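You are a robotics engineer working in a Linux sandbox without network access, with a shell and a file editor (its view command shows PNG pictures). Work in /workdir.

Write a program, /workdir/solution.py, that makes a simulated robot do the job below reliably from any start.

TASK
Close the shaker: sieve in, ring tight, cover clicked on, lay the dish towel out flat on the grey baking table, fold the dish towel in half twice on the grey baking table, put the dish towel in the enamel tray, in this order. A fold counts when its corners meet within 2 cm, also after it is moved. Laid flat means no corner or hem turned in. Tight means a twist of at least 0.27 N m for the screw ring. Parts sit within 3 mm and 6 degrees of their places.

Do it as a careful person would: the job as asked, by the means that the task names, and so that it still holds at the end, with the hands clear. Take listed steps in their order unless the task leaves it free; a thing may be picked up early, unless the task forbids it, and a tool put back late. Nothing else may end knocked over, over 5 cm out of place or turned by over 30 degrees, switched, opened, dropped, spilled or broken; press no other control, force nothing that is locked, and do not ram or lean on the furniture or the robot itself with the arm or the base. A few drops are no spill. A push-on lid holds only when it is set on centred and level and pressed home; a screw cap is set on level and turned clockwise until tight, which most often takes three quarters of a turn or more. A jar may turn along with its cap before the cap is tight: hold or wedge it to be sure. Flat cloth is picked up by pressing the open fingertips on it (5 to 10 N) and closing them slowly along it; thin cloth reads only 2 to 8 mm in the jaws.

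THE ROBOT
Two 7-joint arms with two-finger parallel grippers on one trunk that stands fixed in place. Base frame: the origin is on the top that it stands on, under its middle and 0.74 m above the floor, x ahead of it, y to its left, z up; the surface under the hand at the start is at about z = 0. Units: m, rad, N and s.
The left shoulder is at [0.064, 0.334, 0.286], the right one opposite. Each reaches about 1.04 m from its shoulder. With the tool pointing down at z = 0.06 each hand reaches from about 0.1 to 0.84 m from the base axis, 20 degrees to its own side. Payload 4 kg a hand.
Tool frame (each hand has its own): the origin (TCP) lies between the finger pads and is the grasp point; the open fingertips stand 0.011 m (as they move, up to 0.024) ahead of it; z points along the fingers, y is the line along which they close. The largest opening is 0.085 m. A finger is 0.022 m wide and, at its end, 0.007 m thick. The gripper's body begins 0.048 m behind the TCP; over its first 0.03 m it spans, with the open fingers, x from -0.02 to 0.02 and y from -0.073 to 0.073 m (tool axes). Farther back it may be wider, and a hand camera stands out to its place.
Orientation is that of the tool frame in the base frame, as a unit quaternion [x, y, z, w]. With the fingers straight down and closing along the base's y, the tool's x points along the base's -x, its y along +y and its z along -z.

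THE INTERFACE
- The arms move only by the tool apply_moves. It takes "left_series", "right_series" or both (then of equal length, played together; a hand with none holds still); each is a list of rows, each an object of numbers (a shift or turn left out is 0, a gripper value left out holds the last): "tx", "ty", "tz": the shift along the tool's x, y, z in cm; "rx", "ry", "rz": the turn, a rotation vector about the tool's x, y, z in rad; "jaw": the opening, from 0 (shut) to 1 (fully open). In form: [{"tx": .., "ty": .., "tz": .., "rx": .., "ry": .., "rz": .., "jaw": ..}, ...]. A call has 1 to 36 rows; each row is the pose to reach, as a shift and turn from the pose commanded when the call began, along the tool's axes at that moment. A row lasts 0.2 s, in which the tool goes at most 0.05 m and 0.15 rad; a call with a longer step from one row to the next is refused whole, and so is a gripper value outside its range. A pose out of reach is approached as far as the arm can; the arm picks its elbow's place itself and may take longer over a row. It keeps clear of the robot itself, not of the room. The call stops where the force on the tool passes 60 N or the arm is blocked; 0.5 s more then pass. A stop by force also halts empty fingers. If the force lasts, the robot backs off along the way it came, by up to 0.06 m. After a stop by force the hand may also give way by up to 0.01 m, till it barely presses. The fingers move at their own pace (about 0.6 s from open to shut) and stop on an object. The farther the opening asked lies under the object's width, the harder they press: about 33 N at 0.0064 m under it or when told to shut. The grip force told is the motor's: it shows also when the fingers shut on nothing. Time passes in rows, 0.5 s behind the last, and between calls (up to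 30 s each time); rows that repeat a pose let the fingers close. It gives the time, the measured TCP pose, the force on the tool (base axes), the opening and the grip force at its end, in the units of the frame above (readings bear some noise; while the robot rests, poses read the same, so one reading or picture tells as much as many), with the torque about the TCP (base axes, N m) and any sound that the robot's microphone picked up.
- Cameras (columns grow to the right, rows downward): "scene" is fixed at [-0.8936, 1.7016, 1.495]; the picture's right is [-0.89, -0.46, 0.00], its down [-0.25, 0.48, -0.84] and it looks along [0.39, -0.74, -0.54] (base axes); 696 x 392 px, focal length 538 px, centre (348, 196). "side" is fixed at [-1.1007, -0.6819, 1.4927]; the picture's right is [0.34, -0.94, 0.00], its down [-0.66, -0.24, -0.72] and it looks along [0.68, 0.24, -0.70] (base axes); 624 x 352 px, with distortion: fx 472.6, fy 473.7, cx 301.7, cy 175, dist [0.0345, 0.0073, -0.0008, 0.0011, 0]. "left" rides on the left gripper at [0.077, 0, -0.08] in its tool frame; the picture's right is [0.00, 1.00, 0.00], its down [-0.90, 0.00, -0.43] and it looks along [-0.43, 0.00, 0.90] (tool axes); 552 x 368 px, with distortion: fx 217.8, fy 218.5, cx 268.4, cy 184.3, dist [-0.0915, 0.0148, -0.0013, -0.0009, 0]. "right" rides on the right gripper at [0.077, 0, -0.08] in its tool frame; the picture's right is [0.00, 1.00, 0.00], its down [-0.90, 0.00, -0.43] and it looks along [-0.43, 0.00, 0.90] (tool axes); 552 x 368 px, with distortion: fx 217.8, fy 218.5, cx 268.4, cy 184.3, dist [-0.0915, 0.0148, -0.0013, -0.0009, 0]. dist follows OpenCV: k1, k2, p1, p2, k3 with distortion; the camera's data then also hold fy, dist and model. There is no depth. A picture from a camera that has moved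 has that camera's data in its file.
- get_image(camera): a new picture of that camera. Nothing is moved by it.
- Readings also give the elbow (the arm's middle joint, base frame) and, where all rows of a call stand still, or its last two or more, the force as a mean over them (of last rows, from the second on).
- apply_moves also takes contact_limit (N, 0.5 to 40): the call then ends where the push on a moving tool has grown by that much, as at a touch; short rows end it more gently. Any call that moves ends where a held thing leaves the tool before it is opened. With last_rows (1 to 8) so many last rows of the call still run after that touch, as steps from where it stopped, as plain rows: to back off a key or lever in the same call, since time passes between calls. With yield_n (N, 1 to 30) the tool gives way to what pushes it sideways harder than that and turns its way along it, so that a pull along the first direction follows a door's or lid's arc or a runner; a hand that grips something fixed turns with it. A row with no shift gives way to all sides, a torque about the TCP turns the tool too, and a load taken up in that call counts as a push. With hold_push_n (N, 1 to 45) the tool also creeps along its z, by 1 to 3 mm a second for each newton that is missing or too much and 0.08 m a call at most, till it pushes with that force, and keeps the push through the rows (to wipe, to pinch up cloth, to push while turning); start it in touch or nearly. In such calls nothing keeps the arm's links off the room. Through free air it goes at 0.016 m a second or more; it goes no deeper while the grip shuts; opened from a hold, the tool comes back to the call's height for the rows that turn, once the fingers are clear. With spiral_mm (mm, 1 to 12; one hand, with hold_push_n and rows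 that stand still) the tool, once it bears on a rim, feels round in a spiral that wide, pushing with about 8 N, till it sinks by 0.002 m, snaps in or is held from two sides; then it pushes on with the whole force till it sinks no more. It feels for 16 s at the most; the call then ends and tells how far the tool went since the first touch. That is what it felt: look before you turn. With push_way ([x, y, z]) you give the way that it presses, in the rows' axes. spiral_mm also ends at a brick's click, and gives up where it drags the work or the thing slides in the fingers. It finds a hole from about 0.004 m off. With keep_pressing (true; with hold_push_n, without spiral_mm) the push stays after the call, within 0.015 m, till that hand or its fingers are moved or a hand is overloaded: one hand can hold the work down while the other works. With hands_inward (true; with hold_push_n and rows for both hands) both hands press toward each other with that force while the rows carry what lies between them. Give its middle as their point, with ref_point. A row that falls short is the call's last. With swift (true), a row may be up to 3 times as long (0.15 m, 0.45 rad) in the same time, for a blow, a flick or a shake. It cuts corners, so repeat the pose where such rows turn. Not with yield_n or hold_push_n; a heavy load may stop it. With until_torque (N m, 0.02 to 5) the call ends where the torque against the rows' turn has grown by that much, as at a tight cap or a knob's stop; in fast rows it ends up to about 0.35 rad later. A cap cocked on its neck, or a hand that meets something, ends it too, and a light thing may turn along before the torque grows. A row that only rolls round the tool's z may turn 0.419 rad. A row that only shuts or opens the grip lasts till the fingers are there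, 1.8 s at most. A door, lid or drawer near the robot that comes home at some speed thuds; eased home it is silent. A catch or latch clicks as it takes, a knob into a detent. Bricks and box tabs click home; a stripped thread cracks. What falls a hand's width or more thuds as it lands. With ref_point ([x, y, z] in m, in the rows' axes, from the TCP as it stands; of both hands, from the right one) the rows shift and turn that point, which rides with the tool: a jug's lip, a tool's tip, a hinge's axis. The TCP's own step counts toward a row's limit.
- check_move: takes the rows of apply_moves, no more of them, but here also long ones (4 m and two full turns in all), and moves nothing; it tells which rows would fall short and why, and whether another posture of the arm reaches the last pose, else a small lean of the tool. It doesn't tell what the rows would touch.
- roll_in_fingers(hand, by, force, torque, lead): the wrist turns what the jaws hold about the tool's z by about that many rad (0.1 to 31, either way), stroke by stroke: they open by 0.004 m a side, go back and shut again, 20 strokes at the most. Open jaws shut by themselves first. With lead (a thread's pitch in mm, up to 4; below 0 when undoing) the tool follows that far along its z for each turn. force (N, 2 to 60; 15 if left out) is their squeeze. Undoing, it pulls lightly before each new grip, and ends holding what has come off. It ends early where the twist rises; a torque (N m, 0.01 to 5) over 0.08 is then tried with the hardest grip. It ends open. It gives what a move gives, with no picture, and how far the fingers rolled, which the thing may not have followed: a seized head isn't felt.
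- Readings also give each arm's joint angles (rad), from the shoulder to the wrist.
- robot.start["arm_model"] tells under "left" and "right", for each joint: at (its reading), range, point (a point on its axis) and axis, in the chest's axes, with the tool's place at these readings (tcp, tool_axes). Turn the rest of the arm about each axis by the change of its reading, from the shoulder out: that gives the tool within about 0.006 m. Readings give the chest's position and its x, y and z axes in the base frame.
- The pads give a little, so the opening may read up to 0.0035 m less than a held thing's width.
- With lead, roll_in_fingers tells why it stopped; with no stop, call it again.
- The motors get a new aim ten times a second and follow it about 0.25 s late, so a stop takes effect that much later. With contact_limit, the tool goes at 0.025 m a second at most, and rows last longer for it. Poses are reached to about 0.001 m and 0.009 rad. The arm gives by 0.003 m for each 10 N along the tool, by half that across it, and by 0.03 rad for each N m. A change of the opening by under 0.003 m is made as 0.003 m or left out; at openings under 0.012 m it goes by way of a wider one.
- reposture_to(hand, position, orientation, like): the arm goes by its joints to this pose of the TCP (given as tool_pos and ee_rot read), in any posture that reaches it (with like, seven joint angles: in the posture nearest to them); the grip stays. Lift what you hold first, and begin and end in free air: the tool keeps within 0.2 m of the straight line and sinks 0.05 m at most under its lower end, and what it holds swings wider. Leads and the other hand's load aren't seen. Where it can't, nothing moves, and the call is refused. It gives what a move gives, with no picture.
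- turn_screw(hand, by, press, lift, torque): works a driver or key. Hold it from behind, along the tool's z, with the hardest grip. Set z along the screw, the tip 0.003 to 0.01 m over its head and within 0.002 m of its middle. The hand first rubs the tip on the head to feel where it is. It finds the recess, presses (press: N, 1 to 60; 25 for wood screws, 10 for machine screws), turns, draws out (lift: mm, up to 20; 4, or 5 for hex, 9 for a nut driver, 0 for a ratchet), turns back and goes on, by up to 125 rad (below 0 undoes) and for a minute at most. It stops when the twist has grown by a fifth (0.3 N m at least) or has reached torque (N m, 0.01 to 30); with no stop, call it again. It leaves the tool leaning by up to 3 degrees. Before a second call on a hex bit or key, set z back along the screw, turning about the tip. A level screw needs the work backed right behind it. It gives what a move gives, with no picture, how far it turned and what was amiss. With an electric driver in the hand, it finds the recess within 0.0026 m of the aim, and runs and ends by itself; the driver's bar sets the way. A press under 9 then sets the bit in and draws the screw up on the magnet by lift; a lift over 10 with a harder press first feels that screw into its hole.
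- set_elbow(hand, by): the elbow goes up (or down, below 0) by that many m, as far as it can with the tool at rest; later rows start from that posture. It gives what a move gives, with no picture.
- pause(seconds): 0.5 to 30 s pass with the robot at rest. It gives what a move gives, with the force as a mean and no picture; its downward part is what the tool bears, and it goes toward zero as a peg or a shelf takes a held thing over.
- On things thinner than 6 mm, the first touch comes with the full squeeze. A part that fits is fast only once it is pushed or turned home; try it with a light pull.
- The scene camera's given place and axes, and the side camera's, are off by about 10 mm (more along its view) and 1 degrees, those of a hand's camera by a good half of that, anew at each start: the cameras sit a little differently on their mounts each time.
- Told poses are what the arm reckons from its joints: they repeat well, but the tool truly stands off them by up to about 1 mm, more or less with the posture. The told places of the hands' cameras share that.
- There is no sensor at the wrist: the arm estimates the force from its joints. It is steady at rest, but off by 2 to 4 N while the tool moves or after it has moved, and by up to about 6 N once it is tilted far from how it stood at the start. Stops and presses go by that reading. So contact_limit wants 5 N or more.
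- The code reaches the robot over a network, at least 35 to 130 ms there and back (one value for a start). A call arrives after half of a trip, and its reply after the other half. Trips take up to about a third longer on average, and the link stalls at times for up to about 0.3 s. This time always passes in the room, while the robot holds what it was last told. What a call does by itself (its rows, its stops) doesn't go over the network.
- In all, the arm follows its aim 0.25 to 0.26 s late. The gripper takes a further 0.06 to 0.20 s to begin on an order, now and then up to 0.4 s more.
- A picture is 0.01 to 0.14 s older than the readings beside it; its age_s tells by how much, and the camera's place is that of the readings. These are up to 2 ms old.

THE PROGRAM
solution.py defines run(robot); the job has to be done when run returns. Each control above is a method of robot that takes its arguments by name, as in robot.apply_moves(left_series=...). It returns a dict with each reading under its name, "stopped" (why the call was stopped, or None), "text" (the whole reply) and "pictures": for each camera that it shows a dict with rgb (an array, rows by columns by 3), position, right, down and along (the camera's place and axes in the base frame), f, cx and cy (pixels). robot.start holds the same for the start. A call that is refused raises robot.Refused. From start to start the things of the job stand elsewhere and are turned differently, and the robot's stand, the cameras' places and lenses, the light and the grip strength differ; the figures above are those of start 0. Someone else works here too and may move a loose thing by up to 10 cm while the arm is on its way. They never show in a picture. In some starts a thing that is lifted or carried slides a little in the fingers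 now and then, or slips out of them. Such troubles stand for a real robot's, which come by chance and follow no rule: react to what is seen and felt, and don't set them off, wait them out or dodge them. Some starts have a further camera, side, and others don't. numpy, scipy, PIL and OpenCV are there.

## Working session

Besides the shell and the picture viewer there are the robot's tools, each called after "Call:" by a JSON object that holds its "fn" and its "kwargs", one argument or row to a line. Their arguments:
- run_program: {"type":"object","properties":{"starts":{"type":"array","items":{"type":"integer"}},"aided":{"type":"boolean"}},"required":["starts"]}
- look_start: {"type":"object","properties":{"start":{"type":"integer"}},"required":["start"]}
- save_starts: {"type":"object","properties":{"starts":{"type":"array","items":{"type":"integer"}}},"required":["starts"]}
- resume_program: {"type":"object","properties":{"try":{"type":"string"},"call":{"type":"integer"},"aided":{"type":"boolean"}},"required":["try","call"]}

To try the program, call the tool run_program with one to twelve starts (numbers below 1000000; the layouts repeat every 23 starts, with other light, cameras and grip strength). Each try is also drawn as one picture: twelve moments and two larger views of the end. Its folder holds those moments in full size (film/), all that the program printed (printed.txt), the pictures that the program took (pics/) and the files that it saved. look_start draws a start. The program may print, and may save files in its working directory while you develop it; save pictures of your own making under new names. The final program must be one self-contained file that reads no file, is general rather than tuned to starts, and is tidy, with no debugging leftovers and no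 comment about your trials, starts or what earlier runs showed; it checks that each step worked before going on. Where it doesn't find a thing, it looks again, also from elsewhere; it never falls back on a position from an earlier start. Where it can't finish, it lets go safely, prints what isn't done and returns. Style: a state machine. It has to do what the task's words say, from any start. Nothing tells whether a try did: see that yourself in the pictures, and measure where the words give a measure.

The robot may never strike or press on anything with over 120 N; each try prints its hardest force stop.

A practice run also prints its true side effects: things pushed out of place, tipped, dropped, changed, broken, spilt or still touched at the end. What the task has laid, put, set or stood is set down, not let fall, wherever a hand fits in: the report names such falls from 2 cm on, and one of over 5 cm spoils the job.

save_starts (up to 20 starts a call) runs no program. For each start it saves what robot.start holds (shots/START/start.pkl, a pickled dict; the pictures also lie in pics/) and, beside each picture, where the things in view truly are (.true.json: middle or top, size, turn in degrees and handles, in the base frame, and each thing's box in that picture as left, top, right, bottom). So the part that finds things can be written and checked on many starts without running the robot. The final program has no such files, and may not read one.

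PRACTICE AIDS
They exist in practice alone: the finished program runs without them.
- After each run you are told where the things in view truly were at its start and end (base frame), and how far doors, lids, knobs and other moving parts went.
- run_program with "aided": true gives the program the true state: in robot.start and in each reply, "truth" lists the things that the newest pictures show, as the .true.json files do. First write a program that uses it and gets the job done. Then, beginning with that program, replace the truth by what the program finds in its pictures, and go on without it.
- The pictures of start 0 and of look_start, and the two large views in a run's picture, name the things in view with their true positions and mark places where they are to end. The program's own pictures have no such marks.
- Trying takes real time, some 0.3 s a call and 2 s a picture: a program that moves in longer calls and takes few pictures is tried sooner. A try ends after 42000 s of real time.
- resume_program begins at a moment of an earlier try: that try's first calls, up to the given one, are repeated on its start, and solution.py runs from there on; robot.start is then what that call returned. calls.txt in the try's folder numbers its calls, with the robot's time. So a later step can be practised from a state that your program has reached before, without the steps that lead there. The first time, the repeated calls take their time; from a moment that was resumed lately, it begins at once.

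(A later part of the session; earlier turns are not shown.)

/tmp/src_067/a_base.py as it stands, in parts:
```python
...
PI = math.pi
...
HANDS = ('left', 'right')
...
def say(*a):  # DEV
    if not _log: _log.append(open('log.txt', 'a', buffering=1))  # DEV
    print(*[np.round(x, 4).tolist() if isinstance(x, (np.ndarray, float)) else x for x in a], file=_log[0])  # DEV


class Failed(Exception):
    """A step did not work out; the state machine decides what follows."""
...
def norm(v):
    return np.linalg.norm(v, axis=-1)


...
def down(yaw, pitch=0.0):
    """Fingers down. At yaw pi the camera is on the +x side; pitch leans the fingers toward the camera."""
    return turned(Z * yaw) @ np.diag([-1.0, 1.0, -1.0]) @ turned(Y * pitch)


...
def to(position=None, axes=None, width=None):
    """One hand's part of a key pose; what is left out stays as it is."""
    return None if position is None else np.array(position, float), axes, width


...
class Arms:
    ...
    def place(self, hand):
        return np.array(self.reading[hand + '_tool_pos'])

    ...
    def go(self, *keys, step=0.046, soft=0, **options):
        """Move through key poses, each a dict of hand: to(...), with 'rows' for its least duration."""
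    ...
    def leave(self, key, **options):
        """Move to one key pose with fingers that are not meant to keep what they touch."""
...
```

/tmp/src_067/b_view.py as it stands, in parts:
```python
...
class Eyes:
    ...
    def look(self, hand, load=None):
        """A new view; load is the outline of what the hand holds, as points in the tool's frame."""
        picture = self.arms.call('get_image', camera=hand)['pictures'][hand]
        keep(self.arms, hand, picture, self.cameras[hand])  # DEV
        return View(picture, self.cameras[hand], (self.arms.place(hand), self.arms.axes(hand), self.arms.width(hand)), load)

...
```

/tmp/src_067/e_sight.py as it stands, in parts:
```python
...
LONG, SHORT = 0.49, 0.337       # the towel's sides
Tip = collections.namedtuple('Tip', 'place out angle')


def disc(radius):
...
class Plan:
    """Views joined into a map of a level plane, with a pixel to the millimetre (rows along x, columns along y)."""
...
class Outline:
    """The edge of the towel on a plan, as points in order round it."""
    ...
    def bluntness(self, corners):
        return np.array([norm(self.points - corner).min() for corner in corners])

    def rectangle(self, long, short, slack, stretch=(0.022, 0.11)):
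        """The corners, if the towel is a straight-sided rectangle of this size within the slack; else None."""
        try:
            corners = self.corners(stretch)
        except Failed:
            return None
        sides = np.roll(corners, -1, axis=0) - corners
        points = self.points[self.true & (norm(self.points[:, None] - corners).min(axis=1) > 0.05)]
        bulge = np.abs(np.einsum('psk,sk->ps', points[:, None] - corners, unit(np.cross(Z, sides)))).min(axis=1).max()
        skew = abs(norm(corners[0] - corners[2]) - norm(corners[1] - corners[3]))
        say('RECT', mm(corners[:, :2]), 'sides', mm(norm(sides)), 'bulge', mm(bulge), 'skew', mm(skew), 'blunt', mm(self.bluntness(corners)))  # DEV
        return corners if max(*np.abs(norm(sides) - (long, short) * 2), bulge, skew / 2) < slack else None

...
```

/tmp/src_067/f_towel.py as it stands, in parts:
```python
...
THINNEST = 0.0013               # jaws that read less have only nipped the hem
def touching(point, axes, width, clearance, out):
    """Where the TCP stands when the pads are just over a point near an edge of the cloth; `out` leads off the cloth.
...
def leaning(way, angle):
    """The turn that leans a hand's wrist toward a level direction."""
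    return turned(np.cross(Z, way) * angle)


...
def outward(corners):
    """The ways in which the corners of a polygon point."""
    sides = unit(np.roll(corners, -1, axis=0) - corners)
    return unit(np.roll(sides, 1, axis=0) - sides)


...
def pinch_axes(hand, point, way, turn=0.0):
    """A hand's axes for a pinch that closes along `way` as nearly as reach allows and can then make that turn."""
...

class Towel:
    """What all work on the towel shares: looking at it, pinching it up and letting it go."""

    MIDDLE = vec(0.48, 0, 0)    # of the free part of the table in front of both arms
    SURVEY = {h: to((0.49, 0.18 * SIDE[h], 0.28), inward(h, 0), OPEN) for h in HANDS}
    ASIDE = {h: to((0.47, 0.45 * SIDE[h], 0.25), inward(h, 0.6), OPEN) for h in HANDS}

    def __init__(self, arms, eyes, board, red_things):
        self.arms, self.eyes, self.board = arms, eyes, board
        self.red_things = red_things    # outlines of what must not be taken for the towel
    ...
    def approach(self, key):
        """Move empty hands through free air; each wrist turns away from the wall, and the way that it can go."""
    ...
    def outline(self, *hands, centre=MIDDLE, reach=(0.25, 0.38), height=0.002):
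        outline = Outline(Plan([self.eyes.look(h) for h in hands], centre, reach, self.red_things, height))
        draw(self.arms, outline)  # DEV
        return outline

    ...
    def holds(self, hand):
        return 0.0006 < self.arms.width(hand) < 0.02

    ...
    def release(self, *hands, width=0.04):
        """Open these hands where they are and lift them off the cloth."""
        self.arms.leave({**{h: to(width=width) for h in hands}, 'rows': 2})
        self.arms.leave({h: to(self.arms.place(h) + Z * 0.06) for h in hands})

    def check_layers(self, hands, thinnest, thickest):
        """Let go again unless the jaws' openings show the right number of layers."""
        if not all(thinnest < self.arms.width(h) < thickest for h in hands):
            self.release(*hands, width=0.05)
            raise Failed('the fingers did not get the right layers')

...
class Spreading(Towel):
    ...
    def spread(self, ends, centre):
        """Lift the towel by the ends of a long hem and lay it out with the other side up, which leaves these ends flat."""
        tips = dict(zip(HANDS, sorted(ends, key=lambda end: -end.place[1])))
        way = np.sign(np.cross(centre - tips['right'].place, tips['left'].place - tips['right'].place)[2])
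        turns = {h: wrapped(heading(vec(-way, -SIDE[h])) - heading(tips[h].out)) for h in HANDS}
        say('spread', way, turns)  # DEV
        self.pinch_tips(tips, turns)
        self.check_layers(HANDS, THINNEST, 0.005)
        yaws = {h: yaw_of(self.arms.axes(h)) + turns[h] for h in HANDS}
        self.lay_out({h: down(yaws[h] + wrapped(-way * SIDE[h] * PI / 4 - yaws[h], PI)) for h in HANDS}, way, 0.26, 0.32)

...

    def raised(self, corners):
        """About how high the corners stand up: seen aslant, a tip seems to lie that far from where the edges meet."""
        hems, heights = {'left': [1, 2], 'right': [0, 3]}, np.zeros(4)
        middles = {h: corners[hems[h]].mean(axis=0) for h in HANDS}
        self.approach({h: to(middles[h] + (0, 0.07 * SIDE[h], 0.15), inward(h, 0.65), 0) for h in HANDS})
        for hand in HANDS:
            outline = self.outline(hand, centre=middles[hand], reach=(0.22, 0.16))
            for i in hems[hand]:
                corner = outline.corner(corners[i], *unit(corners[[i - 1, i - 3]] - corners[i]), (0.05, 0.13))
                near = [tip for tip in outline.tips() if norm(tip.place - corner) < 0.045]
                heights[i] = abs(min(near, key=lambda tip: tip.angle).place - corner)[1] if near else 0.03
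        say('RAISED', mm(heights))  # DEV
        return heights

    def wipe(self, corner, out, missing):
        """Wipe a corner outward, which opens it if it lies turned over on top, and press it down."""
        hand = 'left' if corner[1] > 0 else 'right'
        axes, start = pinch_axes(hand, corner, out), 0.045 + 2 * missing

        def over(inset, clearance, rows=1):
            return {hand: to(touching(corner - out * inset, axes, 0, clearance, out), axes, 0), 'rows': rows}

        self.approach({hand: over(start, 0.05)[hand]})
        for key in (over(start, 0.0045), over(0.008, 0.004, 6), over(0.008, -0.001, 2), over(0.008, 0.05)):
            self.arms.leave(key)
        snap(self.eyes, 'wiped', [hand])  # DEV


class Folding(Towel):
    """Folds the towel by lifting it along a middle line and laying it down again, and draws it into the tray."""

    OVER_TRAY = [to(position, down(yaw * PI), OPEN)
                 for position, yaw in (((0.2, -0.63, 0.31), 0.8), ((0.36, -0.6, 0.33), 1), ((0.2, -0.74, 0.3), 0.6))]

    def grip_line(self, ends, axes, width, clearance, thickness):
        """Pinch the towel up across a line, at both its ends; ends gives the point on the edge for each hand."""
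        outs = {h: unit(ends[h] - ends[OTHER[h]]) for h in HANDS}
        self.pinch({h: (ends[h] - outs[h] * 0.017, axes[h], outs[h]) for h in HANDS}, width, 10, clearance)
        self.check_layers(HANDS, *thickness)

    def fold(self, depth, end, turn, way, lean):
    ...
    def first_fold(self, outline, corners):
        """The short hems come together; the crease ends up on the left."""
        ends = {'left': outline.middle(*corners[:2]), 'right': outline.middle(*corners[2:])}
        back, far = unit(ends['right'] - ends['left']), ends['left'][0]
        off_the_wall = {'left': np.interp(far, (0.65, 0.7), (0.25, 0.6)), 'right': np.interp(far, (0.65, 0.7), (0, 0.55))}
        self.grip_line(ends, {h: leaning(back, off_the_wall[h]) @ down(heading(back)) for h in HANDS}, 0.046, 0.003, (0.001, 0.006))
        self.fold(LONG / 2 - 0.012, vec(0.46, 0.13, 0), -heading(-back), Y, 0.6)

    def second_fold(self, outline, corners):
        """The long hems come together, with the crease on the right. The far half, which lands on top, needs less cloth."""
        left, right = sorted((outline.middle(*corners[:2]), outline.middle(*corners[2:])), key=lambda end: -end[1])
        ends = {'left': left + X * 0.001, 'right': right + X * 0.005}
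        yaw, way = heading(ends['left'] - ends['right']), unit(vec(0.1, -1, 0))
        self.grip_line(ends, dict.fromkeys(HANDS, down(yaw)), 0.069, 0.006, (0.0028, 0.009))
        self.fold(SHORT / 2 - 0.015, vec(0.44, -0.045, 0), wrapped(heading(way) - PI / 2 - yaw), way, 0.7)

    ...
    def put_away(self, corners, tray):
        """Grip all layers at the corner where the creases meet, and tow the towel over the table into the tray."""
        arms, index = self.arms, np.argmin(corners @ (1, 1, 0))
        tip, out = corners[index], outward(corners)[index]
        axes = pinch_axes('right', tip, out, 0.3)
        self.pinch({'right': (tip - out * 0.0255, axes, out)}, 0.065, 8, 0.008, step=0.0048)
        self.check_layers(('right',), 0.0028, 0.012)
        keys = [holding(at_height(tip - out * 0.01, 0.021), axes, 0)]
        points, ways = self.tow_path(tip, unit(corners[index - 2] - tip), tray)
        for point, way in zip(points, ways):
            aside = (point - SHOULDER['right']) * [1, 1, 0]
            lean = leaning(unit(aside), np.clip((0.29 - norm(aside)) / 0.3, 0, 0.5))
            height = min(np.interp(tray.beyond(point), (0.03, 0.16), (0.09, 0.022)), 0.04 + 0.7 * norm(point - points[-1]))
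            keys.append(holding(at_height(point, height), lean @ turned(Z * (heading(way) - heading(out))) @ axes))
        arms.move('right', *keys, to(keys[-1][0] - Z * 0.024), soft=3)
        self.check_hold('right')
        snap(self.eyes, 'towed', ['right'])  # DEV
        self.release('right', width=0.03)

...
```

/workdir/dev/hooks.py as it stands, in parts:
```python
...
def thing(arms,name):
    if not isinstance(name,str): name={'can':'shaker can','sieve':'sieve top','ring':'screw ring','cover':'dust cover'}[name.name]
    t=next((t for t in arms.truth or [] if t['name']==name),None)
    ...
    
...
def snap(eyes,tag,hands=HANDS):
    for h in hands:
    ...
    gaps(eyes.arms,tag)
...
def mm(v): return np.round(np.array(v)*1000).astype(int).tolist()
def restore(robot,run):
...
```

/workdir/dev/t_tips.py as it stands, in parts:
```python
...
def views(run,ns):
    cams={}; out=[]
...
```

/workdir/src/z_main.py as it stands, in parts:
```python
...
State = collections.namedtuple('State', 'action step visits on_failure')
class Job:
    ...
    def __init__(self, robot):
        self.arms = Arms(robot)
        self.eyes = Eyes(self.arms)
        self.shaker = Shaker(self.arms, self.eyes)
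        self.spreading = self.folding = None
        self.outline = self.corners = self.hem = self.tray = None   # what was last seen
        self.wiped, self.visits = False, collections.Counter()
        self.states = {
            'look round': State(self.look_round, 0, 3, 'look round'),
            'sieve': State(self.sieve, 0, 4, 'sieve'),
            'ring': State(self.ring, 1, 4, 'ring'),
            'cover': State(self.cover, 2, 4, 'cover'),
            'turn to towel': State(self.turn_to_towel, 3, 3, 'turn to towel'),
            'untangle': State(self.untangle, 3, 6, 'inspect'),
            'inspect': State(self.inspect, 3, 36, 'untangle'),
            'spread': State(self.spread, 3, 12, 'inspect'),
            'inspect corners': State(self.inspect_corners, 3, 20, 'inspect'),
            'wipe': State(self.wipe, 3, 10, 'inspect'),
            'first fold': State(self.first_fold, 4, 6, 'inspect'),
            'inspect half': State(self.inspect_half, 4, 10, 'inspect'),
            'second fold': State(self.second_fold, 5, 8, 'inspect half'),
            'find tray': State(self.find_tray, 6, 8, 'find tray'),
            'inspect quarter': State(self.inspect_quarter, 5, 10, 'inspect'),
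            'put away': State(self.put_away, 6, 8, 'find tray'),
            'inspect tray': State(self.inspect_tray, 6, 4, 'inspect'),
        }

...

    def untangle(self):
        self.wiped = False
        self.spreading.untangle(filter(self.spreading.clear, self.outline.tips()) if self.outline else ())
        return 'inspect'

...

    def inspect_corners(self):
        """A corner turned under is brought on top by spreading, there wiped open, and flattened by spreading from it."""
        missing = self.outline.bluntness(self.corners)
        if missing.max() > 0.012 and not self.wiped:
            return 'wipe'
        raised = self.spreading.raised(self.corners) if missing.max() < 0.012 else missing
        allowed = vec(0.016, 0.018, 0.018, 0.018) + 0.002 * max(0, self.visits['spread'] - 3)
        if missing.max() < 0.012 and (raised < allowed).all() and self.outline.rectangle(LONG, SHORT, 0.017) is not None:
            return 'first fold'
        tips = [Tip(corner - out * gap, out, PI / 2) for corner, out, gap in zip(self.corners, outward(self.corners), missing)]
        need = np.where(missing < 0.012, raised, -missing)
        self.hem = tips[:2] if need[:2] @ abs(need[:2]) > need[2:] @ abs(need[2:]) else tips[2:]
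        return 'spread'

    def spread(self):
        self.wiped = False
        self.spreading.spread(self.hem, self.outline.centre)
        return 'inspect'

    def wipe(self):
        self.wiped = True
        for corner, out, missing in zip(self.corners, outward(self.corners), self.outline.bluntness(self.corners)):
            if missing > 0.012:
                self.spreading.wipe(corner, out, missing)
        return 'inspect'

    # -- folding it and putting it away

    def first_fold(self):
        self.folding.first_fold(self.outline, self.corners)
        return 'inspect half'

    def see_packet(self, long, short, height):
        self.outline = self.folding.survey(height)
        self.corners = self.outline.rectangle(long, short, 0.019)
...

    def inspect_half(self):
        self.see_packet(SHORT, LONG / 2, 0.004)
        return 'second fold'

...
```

View /workdir/v/a.png

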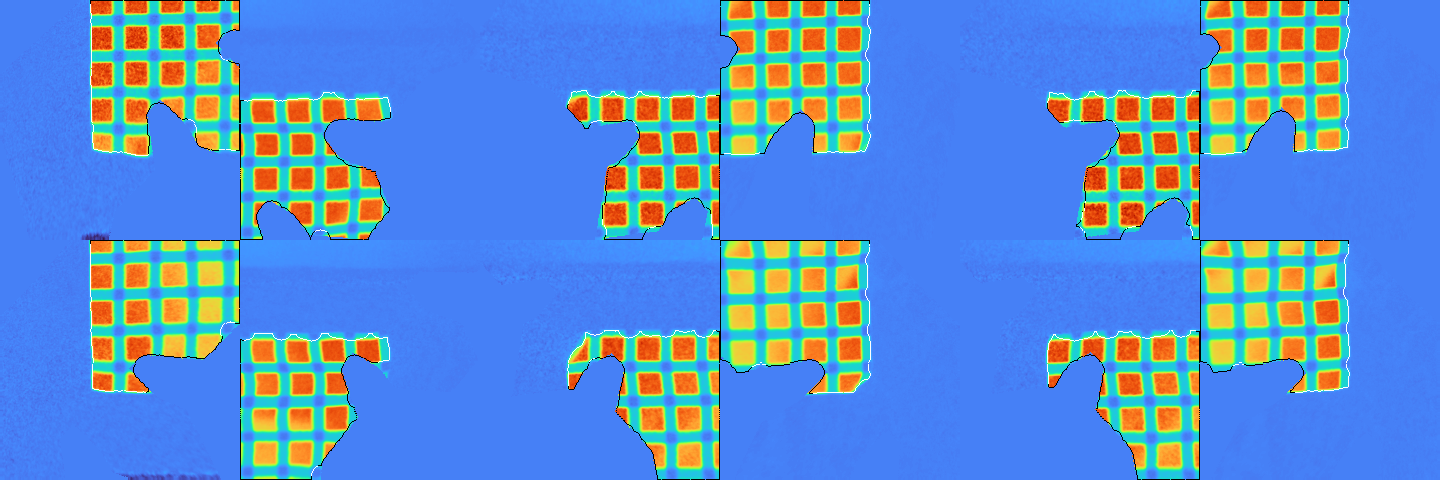

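```bash
cd /workdir; cp -r src /tmp/src_068; grep -A1 -h "STATE inspect quarter" -A8 runs/06[0-6]*/log.txt | grep -E "RECT|GAPS" | cut -c1-170; python3 - <<'E'
import re
s=open('src/e_sight.py').read()
old="""    def rectangle(self, long, short, slack"""
new='''    def nose(self, corner, out):
        """How far the edge reaches out beyond a corner, and how broad the cloth is just short of there."""
        offsets = self.points[self.true & (norm(self.points - corner) < 0.09)] - corner
        if not len(offsets):
            raise Failed("the towel's corner is not in view")
        reach = (offsets @ out).max()
        return reach, np.ptp(offsets[offsets @ out > reach - 0.004] @ np.cross(Z, out))

    def rectangle(self, long, short, slack'''
assert old in s; s=s.replace(old,new)
s=s.replace("""Tip = collections.namedtuple('Tip', 'place out angle')
""","""Tip = collections.namedtuple('Tip', 'place out angle')
Corner = collections.namedtuple('Corner', 'crease height breadth')
""")
open('src/e_sight.py','w').write(s)

s=open('src/f_towel.py').read()
old=s[s.index("    def raised(self, corners):"):s.index("    def wipe(self, corner, out, missing):")]
new='''    def size_up(self, spots):
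        """Look at corners from over the towel and from straight above: a tip that stands up shifts between the views."""
        key, sights = corner_keys(spots), {h: [] for h in spots}
        for move, inset in ((self.approach, 0.125), (self.arms.leave, 0.008)):
            move(key(inset, 0.04, width=0.06))
            for hand, (corner, out) in spots.items():
                view = self.eyes.look(hand)
                reach, breadth = Outline(Plan([view], corner - out * 0.04, (0.12, 0.12), self.red_things, 0.001)).nose(corner, out)
                sights[hand].append((reach, breadth, (corner + out * reach - view.place) @ out / view.place[2]))
        found = {}
        for hand, (corner, out) in spots.items():
            (reach, own_reach), breadths, slants = np.transpose(sights[hand])
            height = (reach - own_reach) / (slants[0] - slants[1])
            found[hand] = Corner(corner + out * (own_reach - max(height, 0.004)), height, breadths.min())
            say('CORNER', hand, mm(corner[:2]), 'reach', mm([reach, own_reach]), 'breadth', mm(breadths), 'height', mm(height), 'true', nearest_corner(self.arms, corner, out))  # DEV
        return found

    def bend_back(self, spots):
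        """Grip standing tips clear of the table and bend them the other way by peeling them back; tells which hands did."""
        arms, key = self.arms, corner_keys(spots)
        arms.leave(key(0, 0.003, width=0.055))
        arms.leave({**key(0, 0.003, width=0), 'rows': 3})
        held = [h for h in spots if self.holds(h)]
        if held:
            key = corner_keys({h: spots[h] for h in held})
            with contextlib.suppress(Parted):
                arms.go(key(0.005, 0.02), key(0.04, 0.04, 0.15), key(0.075, 0.02, 0.3), key(0.08, 0.005, 0.3), {'rows': 2},
                        key(0.05, 0.035), key(0.004, 0.014), step=0.02)
        self.release(*spots, width=0.035)
        return held

    def smooth(self, corners, bluntest):
        """Take the creases out of two corners, one for each hand; tells how many stay blunt, as one turned under does."""
        spots, blunt = dict(corners), {}
        for tries_left in (3, 2, 1, 0):
            seen = self.size_up(spots)
            blunt.update({h: corner.breadth > bluntest and corner.height < 0.006 for h, corner in seen.items()})
            creased = {h: (corner.crease, spots[h][1]) for h, corner in seen.items() if blunt[h] or corner.height > 0.004}
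            held = self.bend_back(creased) if creased and tries_left else ()
            spots = {h: spots[h] for h in creased if h in held or seen[h].height > 0.006}
            if not spots:
                break
        return sum(blunt.values())

'''
s=s.replace(old,new)
old="""class Towel:
"""
new='''def corner_keys(spots):
    """Given a point and the way out at a corner for each hand: key poses by the fingertips' inset and height."""
    axes = {h: pinch_axes(h, *spots[h]) for h in spots}

    def key(inset, height, lean=0.0, width=None):
        tilted = {h: leaning(out, lean) @ axes[h] for h, (_, out) in spots.items()}
        return {h: to(touching(point - out * inset, tilted[h], 0, height, out), tilted[h], width)
                for h, (point, out) in spots.items()}

    return key


class Towel:
'''
s=s.replace(old,new)
old=s[s.index("    def wipe(self, corner, out, missing):"):s.index("class Folding(Towel):")]
new='''    def wipe(self, corner, out, missing):
        """Wipe a corner outward, which opens it if it lies turned over on top, and press it down."""
        hand = 'left' if corner[1] > 0 else 'right'
        key, start = corner_keys({hand: (corner, out)}), 0.045 + 2 * missing
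        self.approach(key(start, 0.05, width=0))
        for step in (key(start, 0.0045), {**key(0.008, 0.004), 'rows': 6}, {**key(0.008, -0.001), 'rows': 2}, key(0.008, 0.05)):
            self.arms.leave(step)
        snap(self.eyes, 'wiped', [hand])  # DEV


'''
s=s.replace(old,new)
s=s.replace('''and lay it out with the other side up, which leaves these ends flat."""''','''and lay it out with the other side up."""''')
old="""        self.check_layers(HANDS, *thickness)
"""
new="""        self.arms.leave({h: to(self.arms.place(h) + Z * 0.015) for h in HANDS})
        self.check_layers(HANDS, thinnest, 0.018)
"""
assert old in s; s=s.replace(old,new)
s=s.replace("def grip_line(self, ends, axes, width, clearance, thickness):","def grip_line(self, ends, axes, width, clearance, thinnest):")
s=s.replace("0.046, 0.003, (0.001, 0.006))","0.046, 0.003, THINNEST)").replace("0.069, 0.006, (0.0028, 0.009))","0.069, 0.006, 0.0028)")
s=s.replace("self.check_layers(('right',), 0.0028, 0.012)","self.check_layers(('right',), 0.0028, 0.018)")
open('src/f_towel.py','w').write(s)

s=open('src/z_main.py').read()
old=s[s.index("    def inspect_corners(self):"):s.index("    # -- folding it and putting it away")]
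new='''    def inspect_corners(self):
        """Corners that lie turned over are wiped open and creased ones smoothed; spreading turns up what is tucked under."""
        missing = self.outline.bluntness(self.corners)
        if missing.max() > 0.025 and not self.wiped:
            return 'wipe'
        if self.tucked is None:
            return 'smooth'
        if not any(self.tucked) and self.outline.rectangle(LONG, SHORT, 0.017) is not None:
            return 'first fold'
        tips = [Tip(corner - out * gap, out, PI / 2) for corner, out, gap in zip(self.corners, outward(self.corners), missing)]
        self.hem = tips[:2] if self.tucked[0] < self.tucked[1] else tips[2:]
        return 'spread'

    def spread(self):
        self.wiped, self.tucked = False, None
        self.spreading.spread(self.hem, self.outline.centre)
        return 'inspect'

    def wipe(self):
        self.wiped, self.tucked = True, None
        for corner, out, missing in zip(self.corners, outward(self.corners), self.outline.bluntness(self.corners)):
            if missing > 0.025:
                self.spreading.wipe(corner, out, missing)
        return 'inspect'

    def smooth(self):
        spots, bluntest = list(zip(self.corners, outward(self.corners))), 0.024 + 0.003 * max(0, self.visits['smooth'] - 3)
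        self.tucked = [self.spreading.smooth(zip(HANDS, hem), bluntest) for hem in (spots[1::-1], spots[2:])]
        return 'inspect'

'''
s=s.replace(old,new)
s=s.replace("""        self.wiped, self.visits = False, collections.Counter()
""","""        self.wiped, self.tucked = False, None                       # tucked: corners turned under at the far and the near hem
        self.visits = collections.Counter()
""")
s=s.replace("""    def untangle(self):
        self.wiped = False
""","""    def untangle(self):
        self.wiped, self.tucked = False, None
""")
s=s.replace("""            'first fold': State(""","""            'smooth': State(self.smooth, 3, 10, 'inspect'),
            'first fold': State(""")
s=s.replace("self.see_packet(SHORT, LONG / 2, 0.004)","self.see_packet(SHORT + 0.004, LONG / 2 - 0.01, 0.004)")
open('src/z_main.py','w').write(s)
E
cat >> dev/hooks.py <<'E'
def nearest_corner(arms,corner,out):
    t=thing(arms,'dish towel')
    if not t: return None
    c=np.array(t['own_corners']); i=int(norm(c-corner).argmin()); return 'c%d'%i, 'd', mm((corner-c[i])@out), 'z', mm(c[i,2])
E
cat > dev/t.py <<'E'
def run(robot):
    job=restore(robot,'068_start4'); job.until=760; job.run('inspect')
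E
python3 dev/build.py dev/t.py
```

```text
GAPS survey (550 92 3) (544 101 1) (544 106 5) (543 101 23) 01:11 32:18 03:23 12:6 02:15 13:22 0.26
RECT [[320, -82], [565, -58], [549, 103], [306, 83]] sides [245, 162, 244, 165] bulge 6 skew 0 blunt [5, 5, 5, 1]
GAPS survey (549 93 2) (545 100 2) (544 107 4) (543 100 24) 01:8 32:21 03:23 12:7 02:15 13:22 0.26
RECT [[322, -85], [562, -61], [550, 105], [306, 84]] sides [241, 166, 245, 169] bulge 5 skew 3 blunt [7, 5, 5, 1]
```

```bash
cd /workdir && ls src dev && wc -l src/*.py && cat dev/t.py && ls runs | tail -5
```

```text
dev:
build.py
dry.py
e_sight_air.py
f_towel_air.py
f_towel_v1.py
fold_head.py
fold_tail.py
g.sh
geo.py
hooks.py
l.sh
last.sh
lib0.py
lib1.py
lib2.py
mont.py
off.py
spreads.py
state_3.pkl
state_6.pkl
sum.sh
t.py
t1.py
t_const.py
t_parts.py
t_parts2.py
t_plan.py
t_tips.py
top.py
tow.py
x.sh

src:
a_base.py
b_view.py
c_parts.py
d_shaker.py
e_sight.py
f_towel.py
z_main.py
  279 src/a_base.py
  160 src/b_view.py
  189 src/c_parts.py
  432 src/d_shaker.py
  194 src/e_sight.py
  463 src/f_towel.py
  176 src/z_main.py
 1893 total
def run(robot):
    job=restore(robot,'068_start4'); job.until=760; job.run('inspect')
070_start4
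071_start4
072_start4
073_start4
074_start4
```

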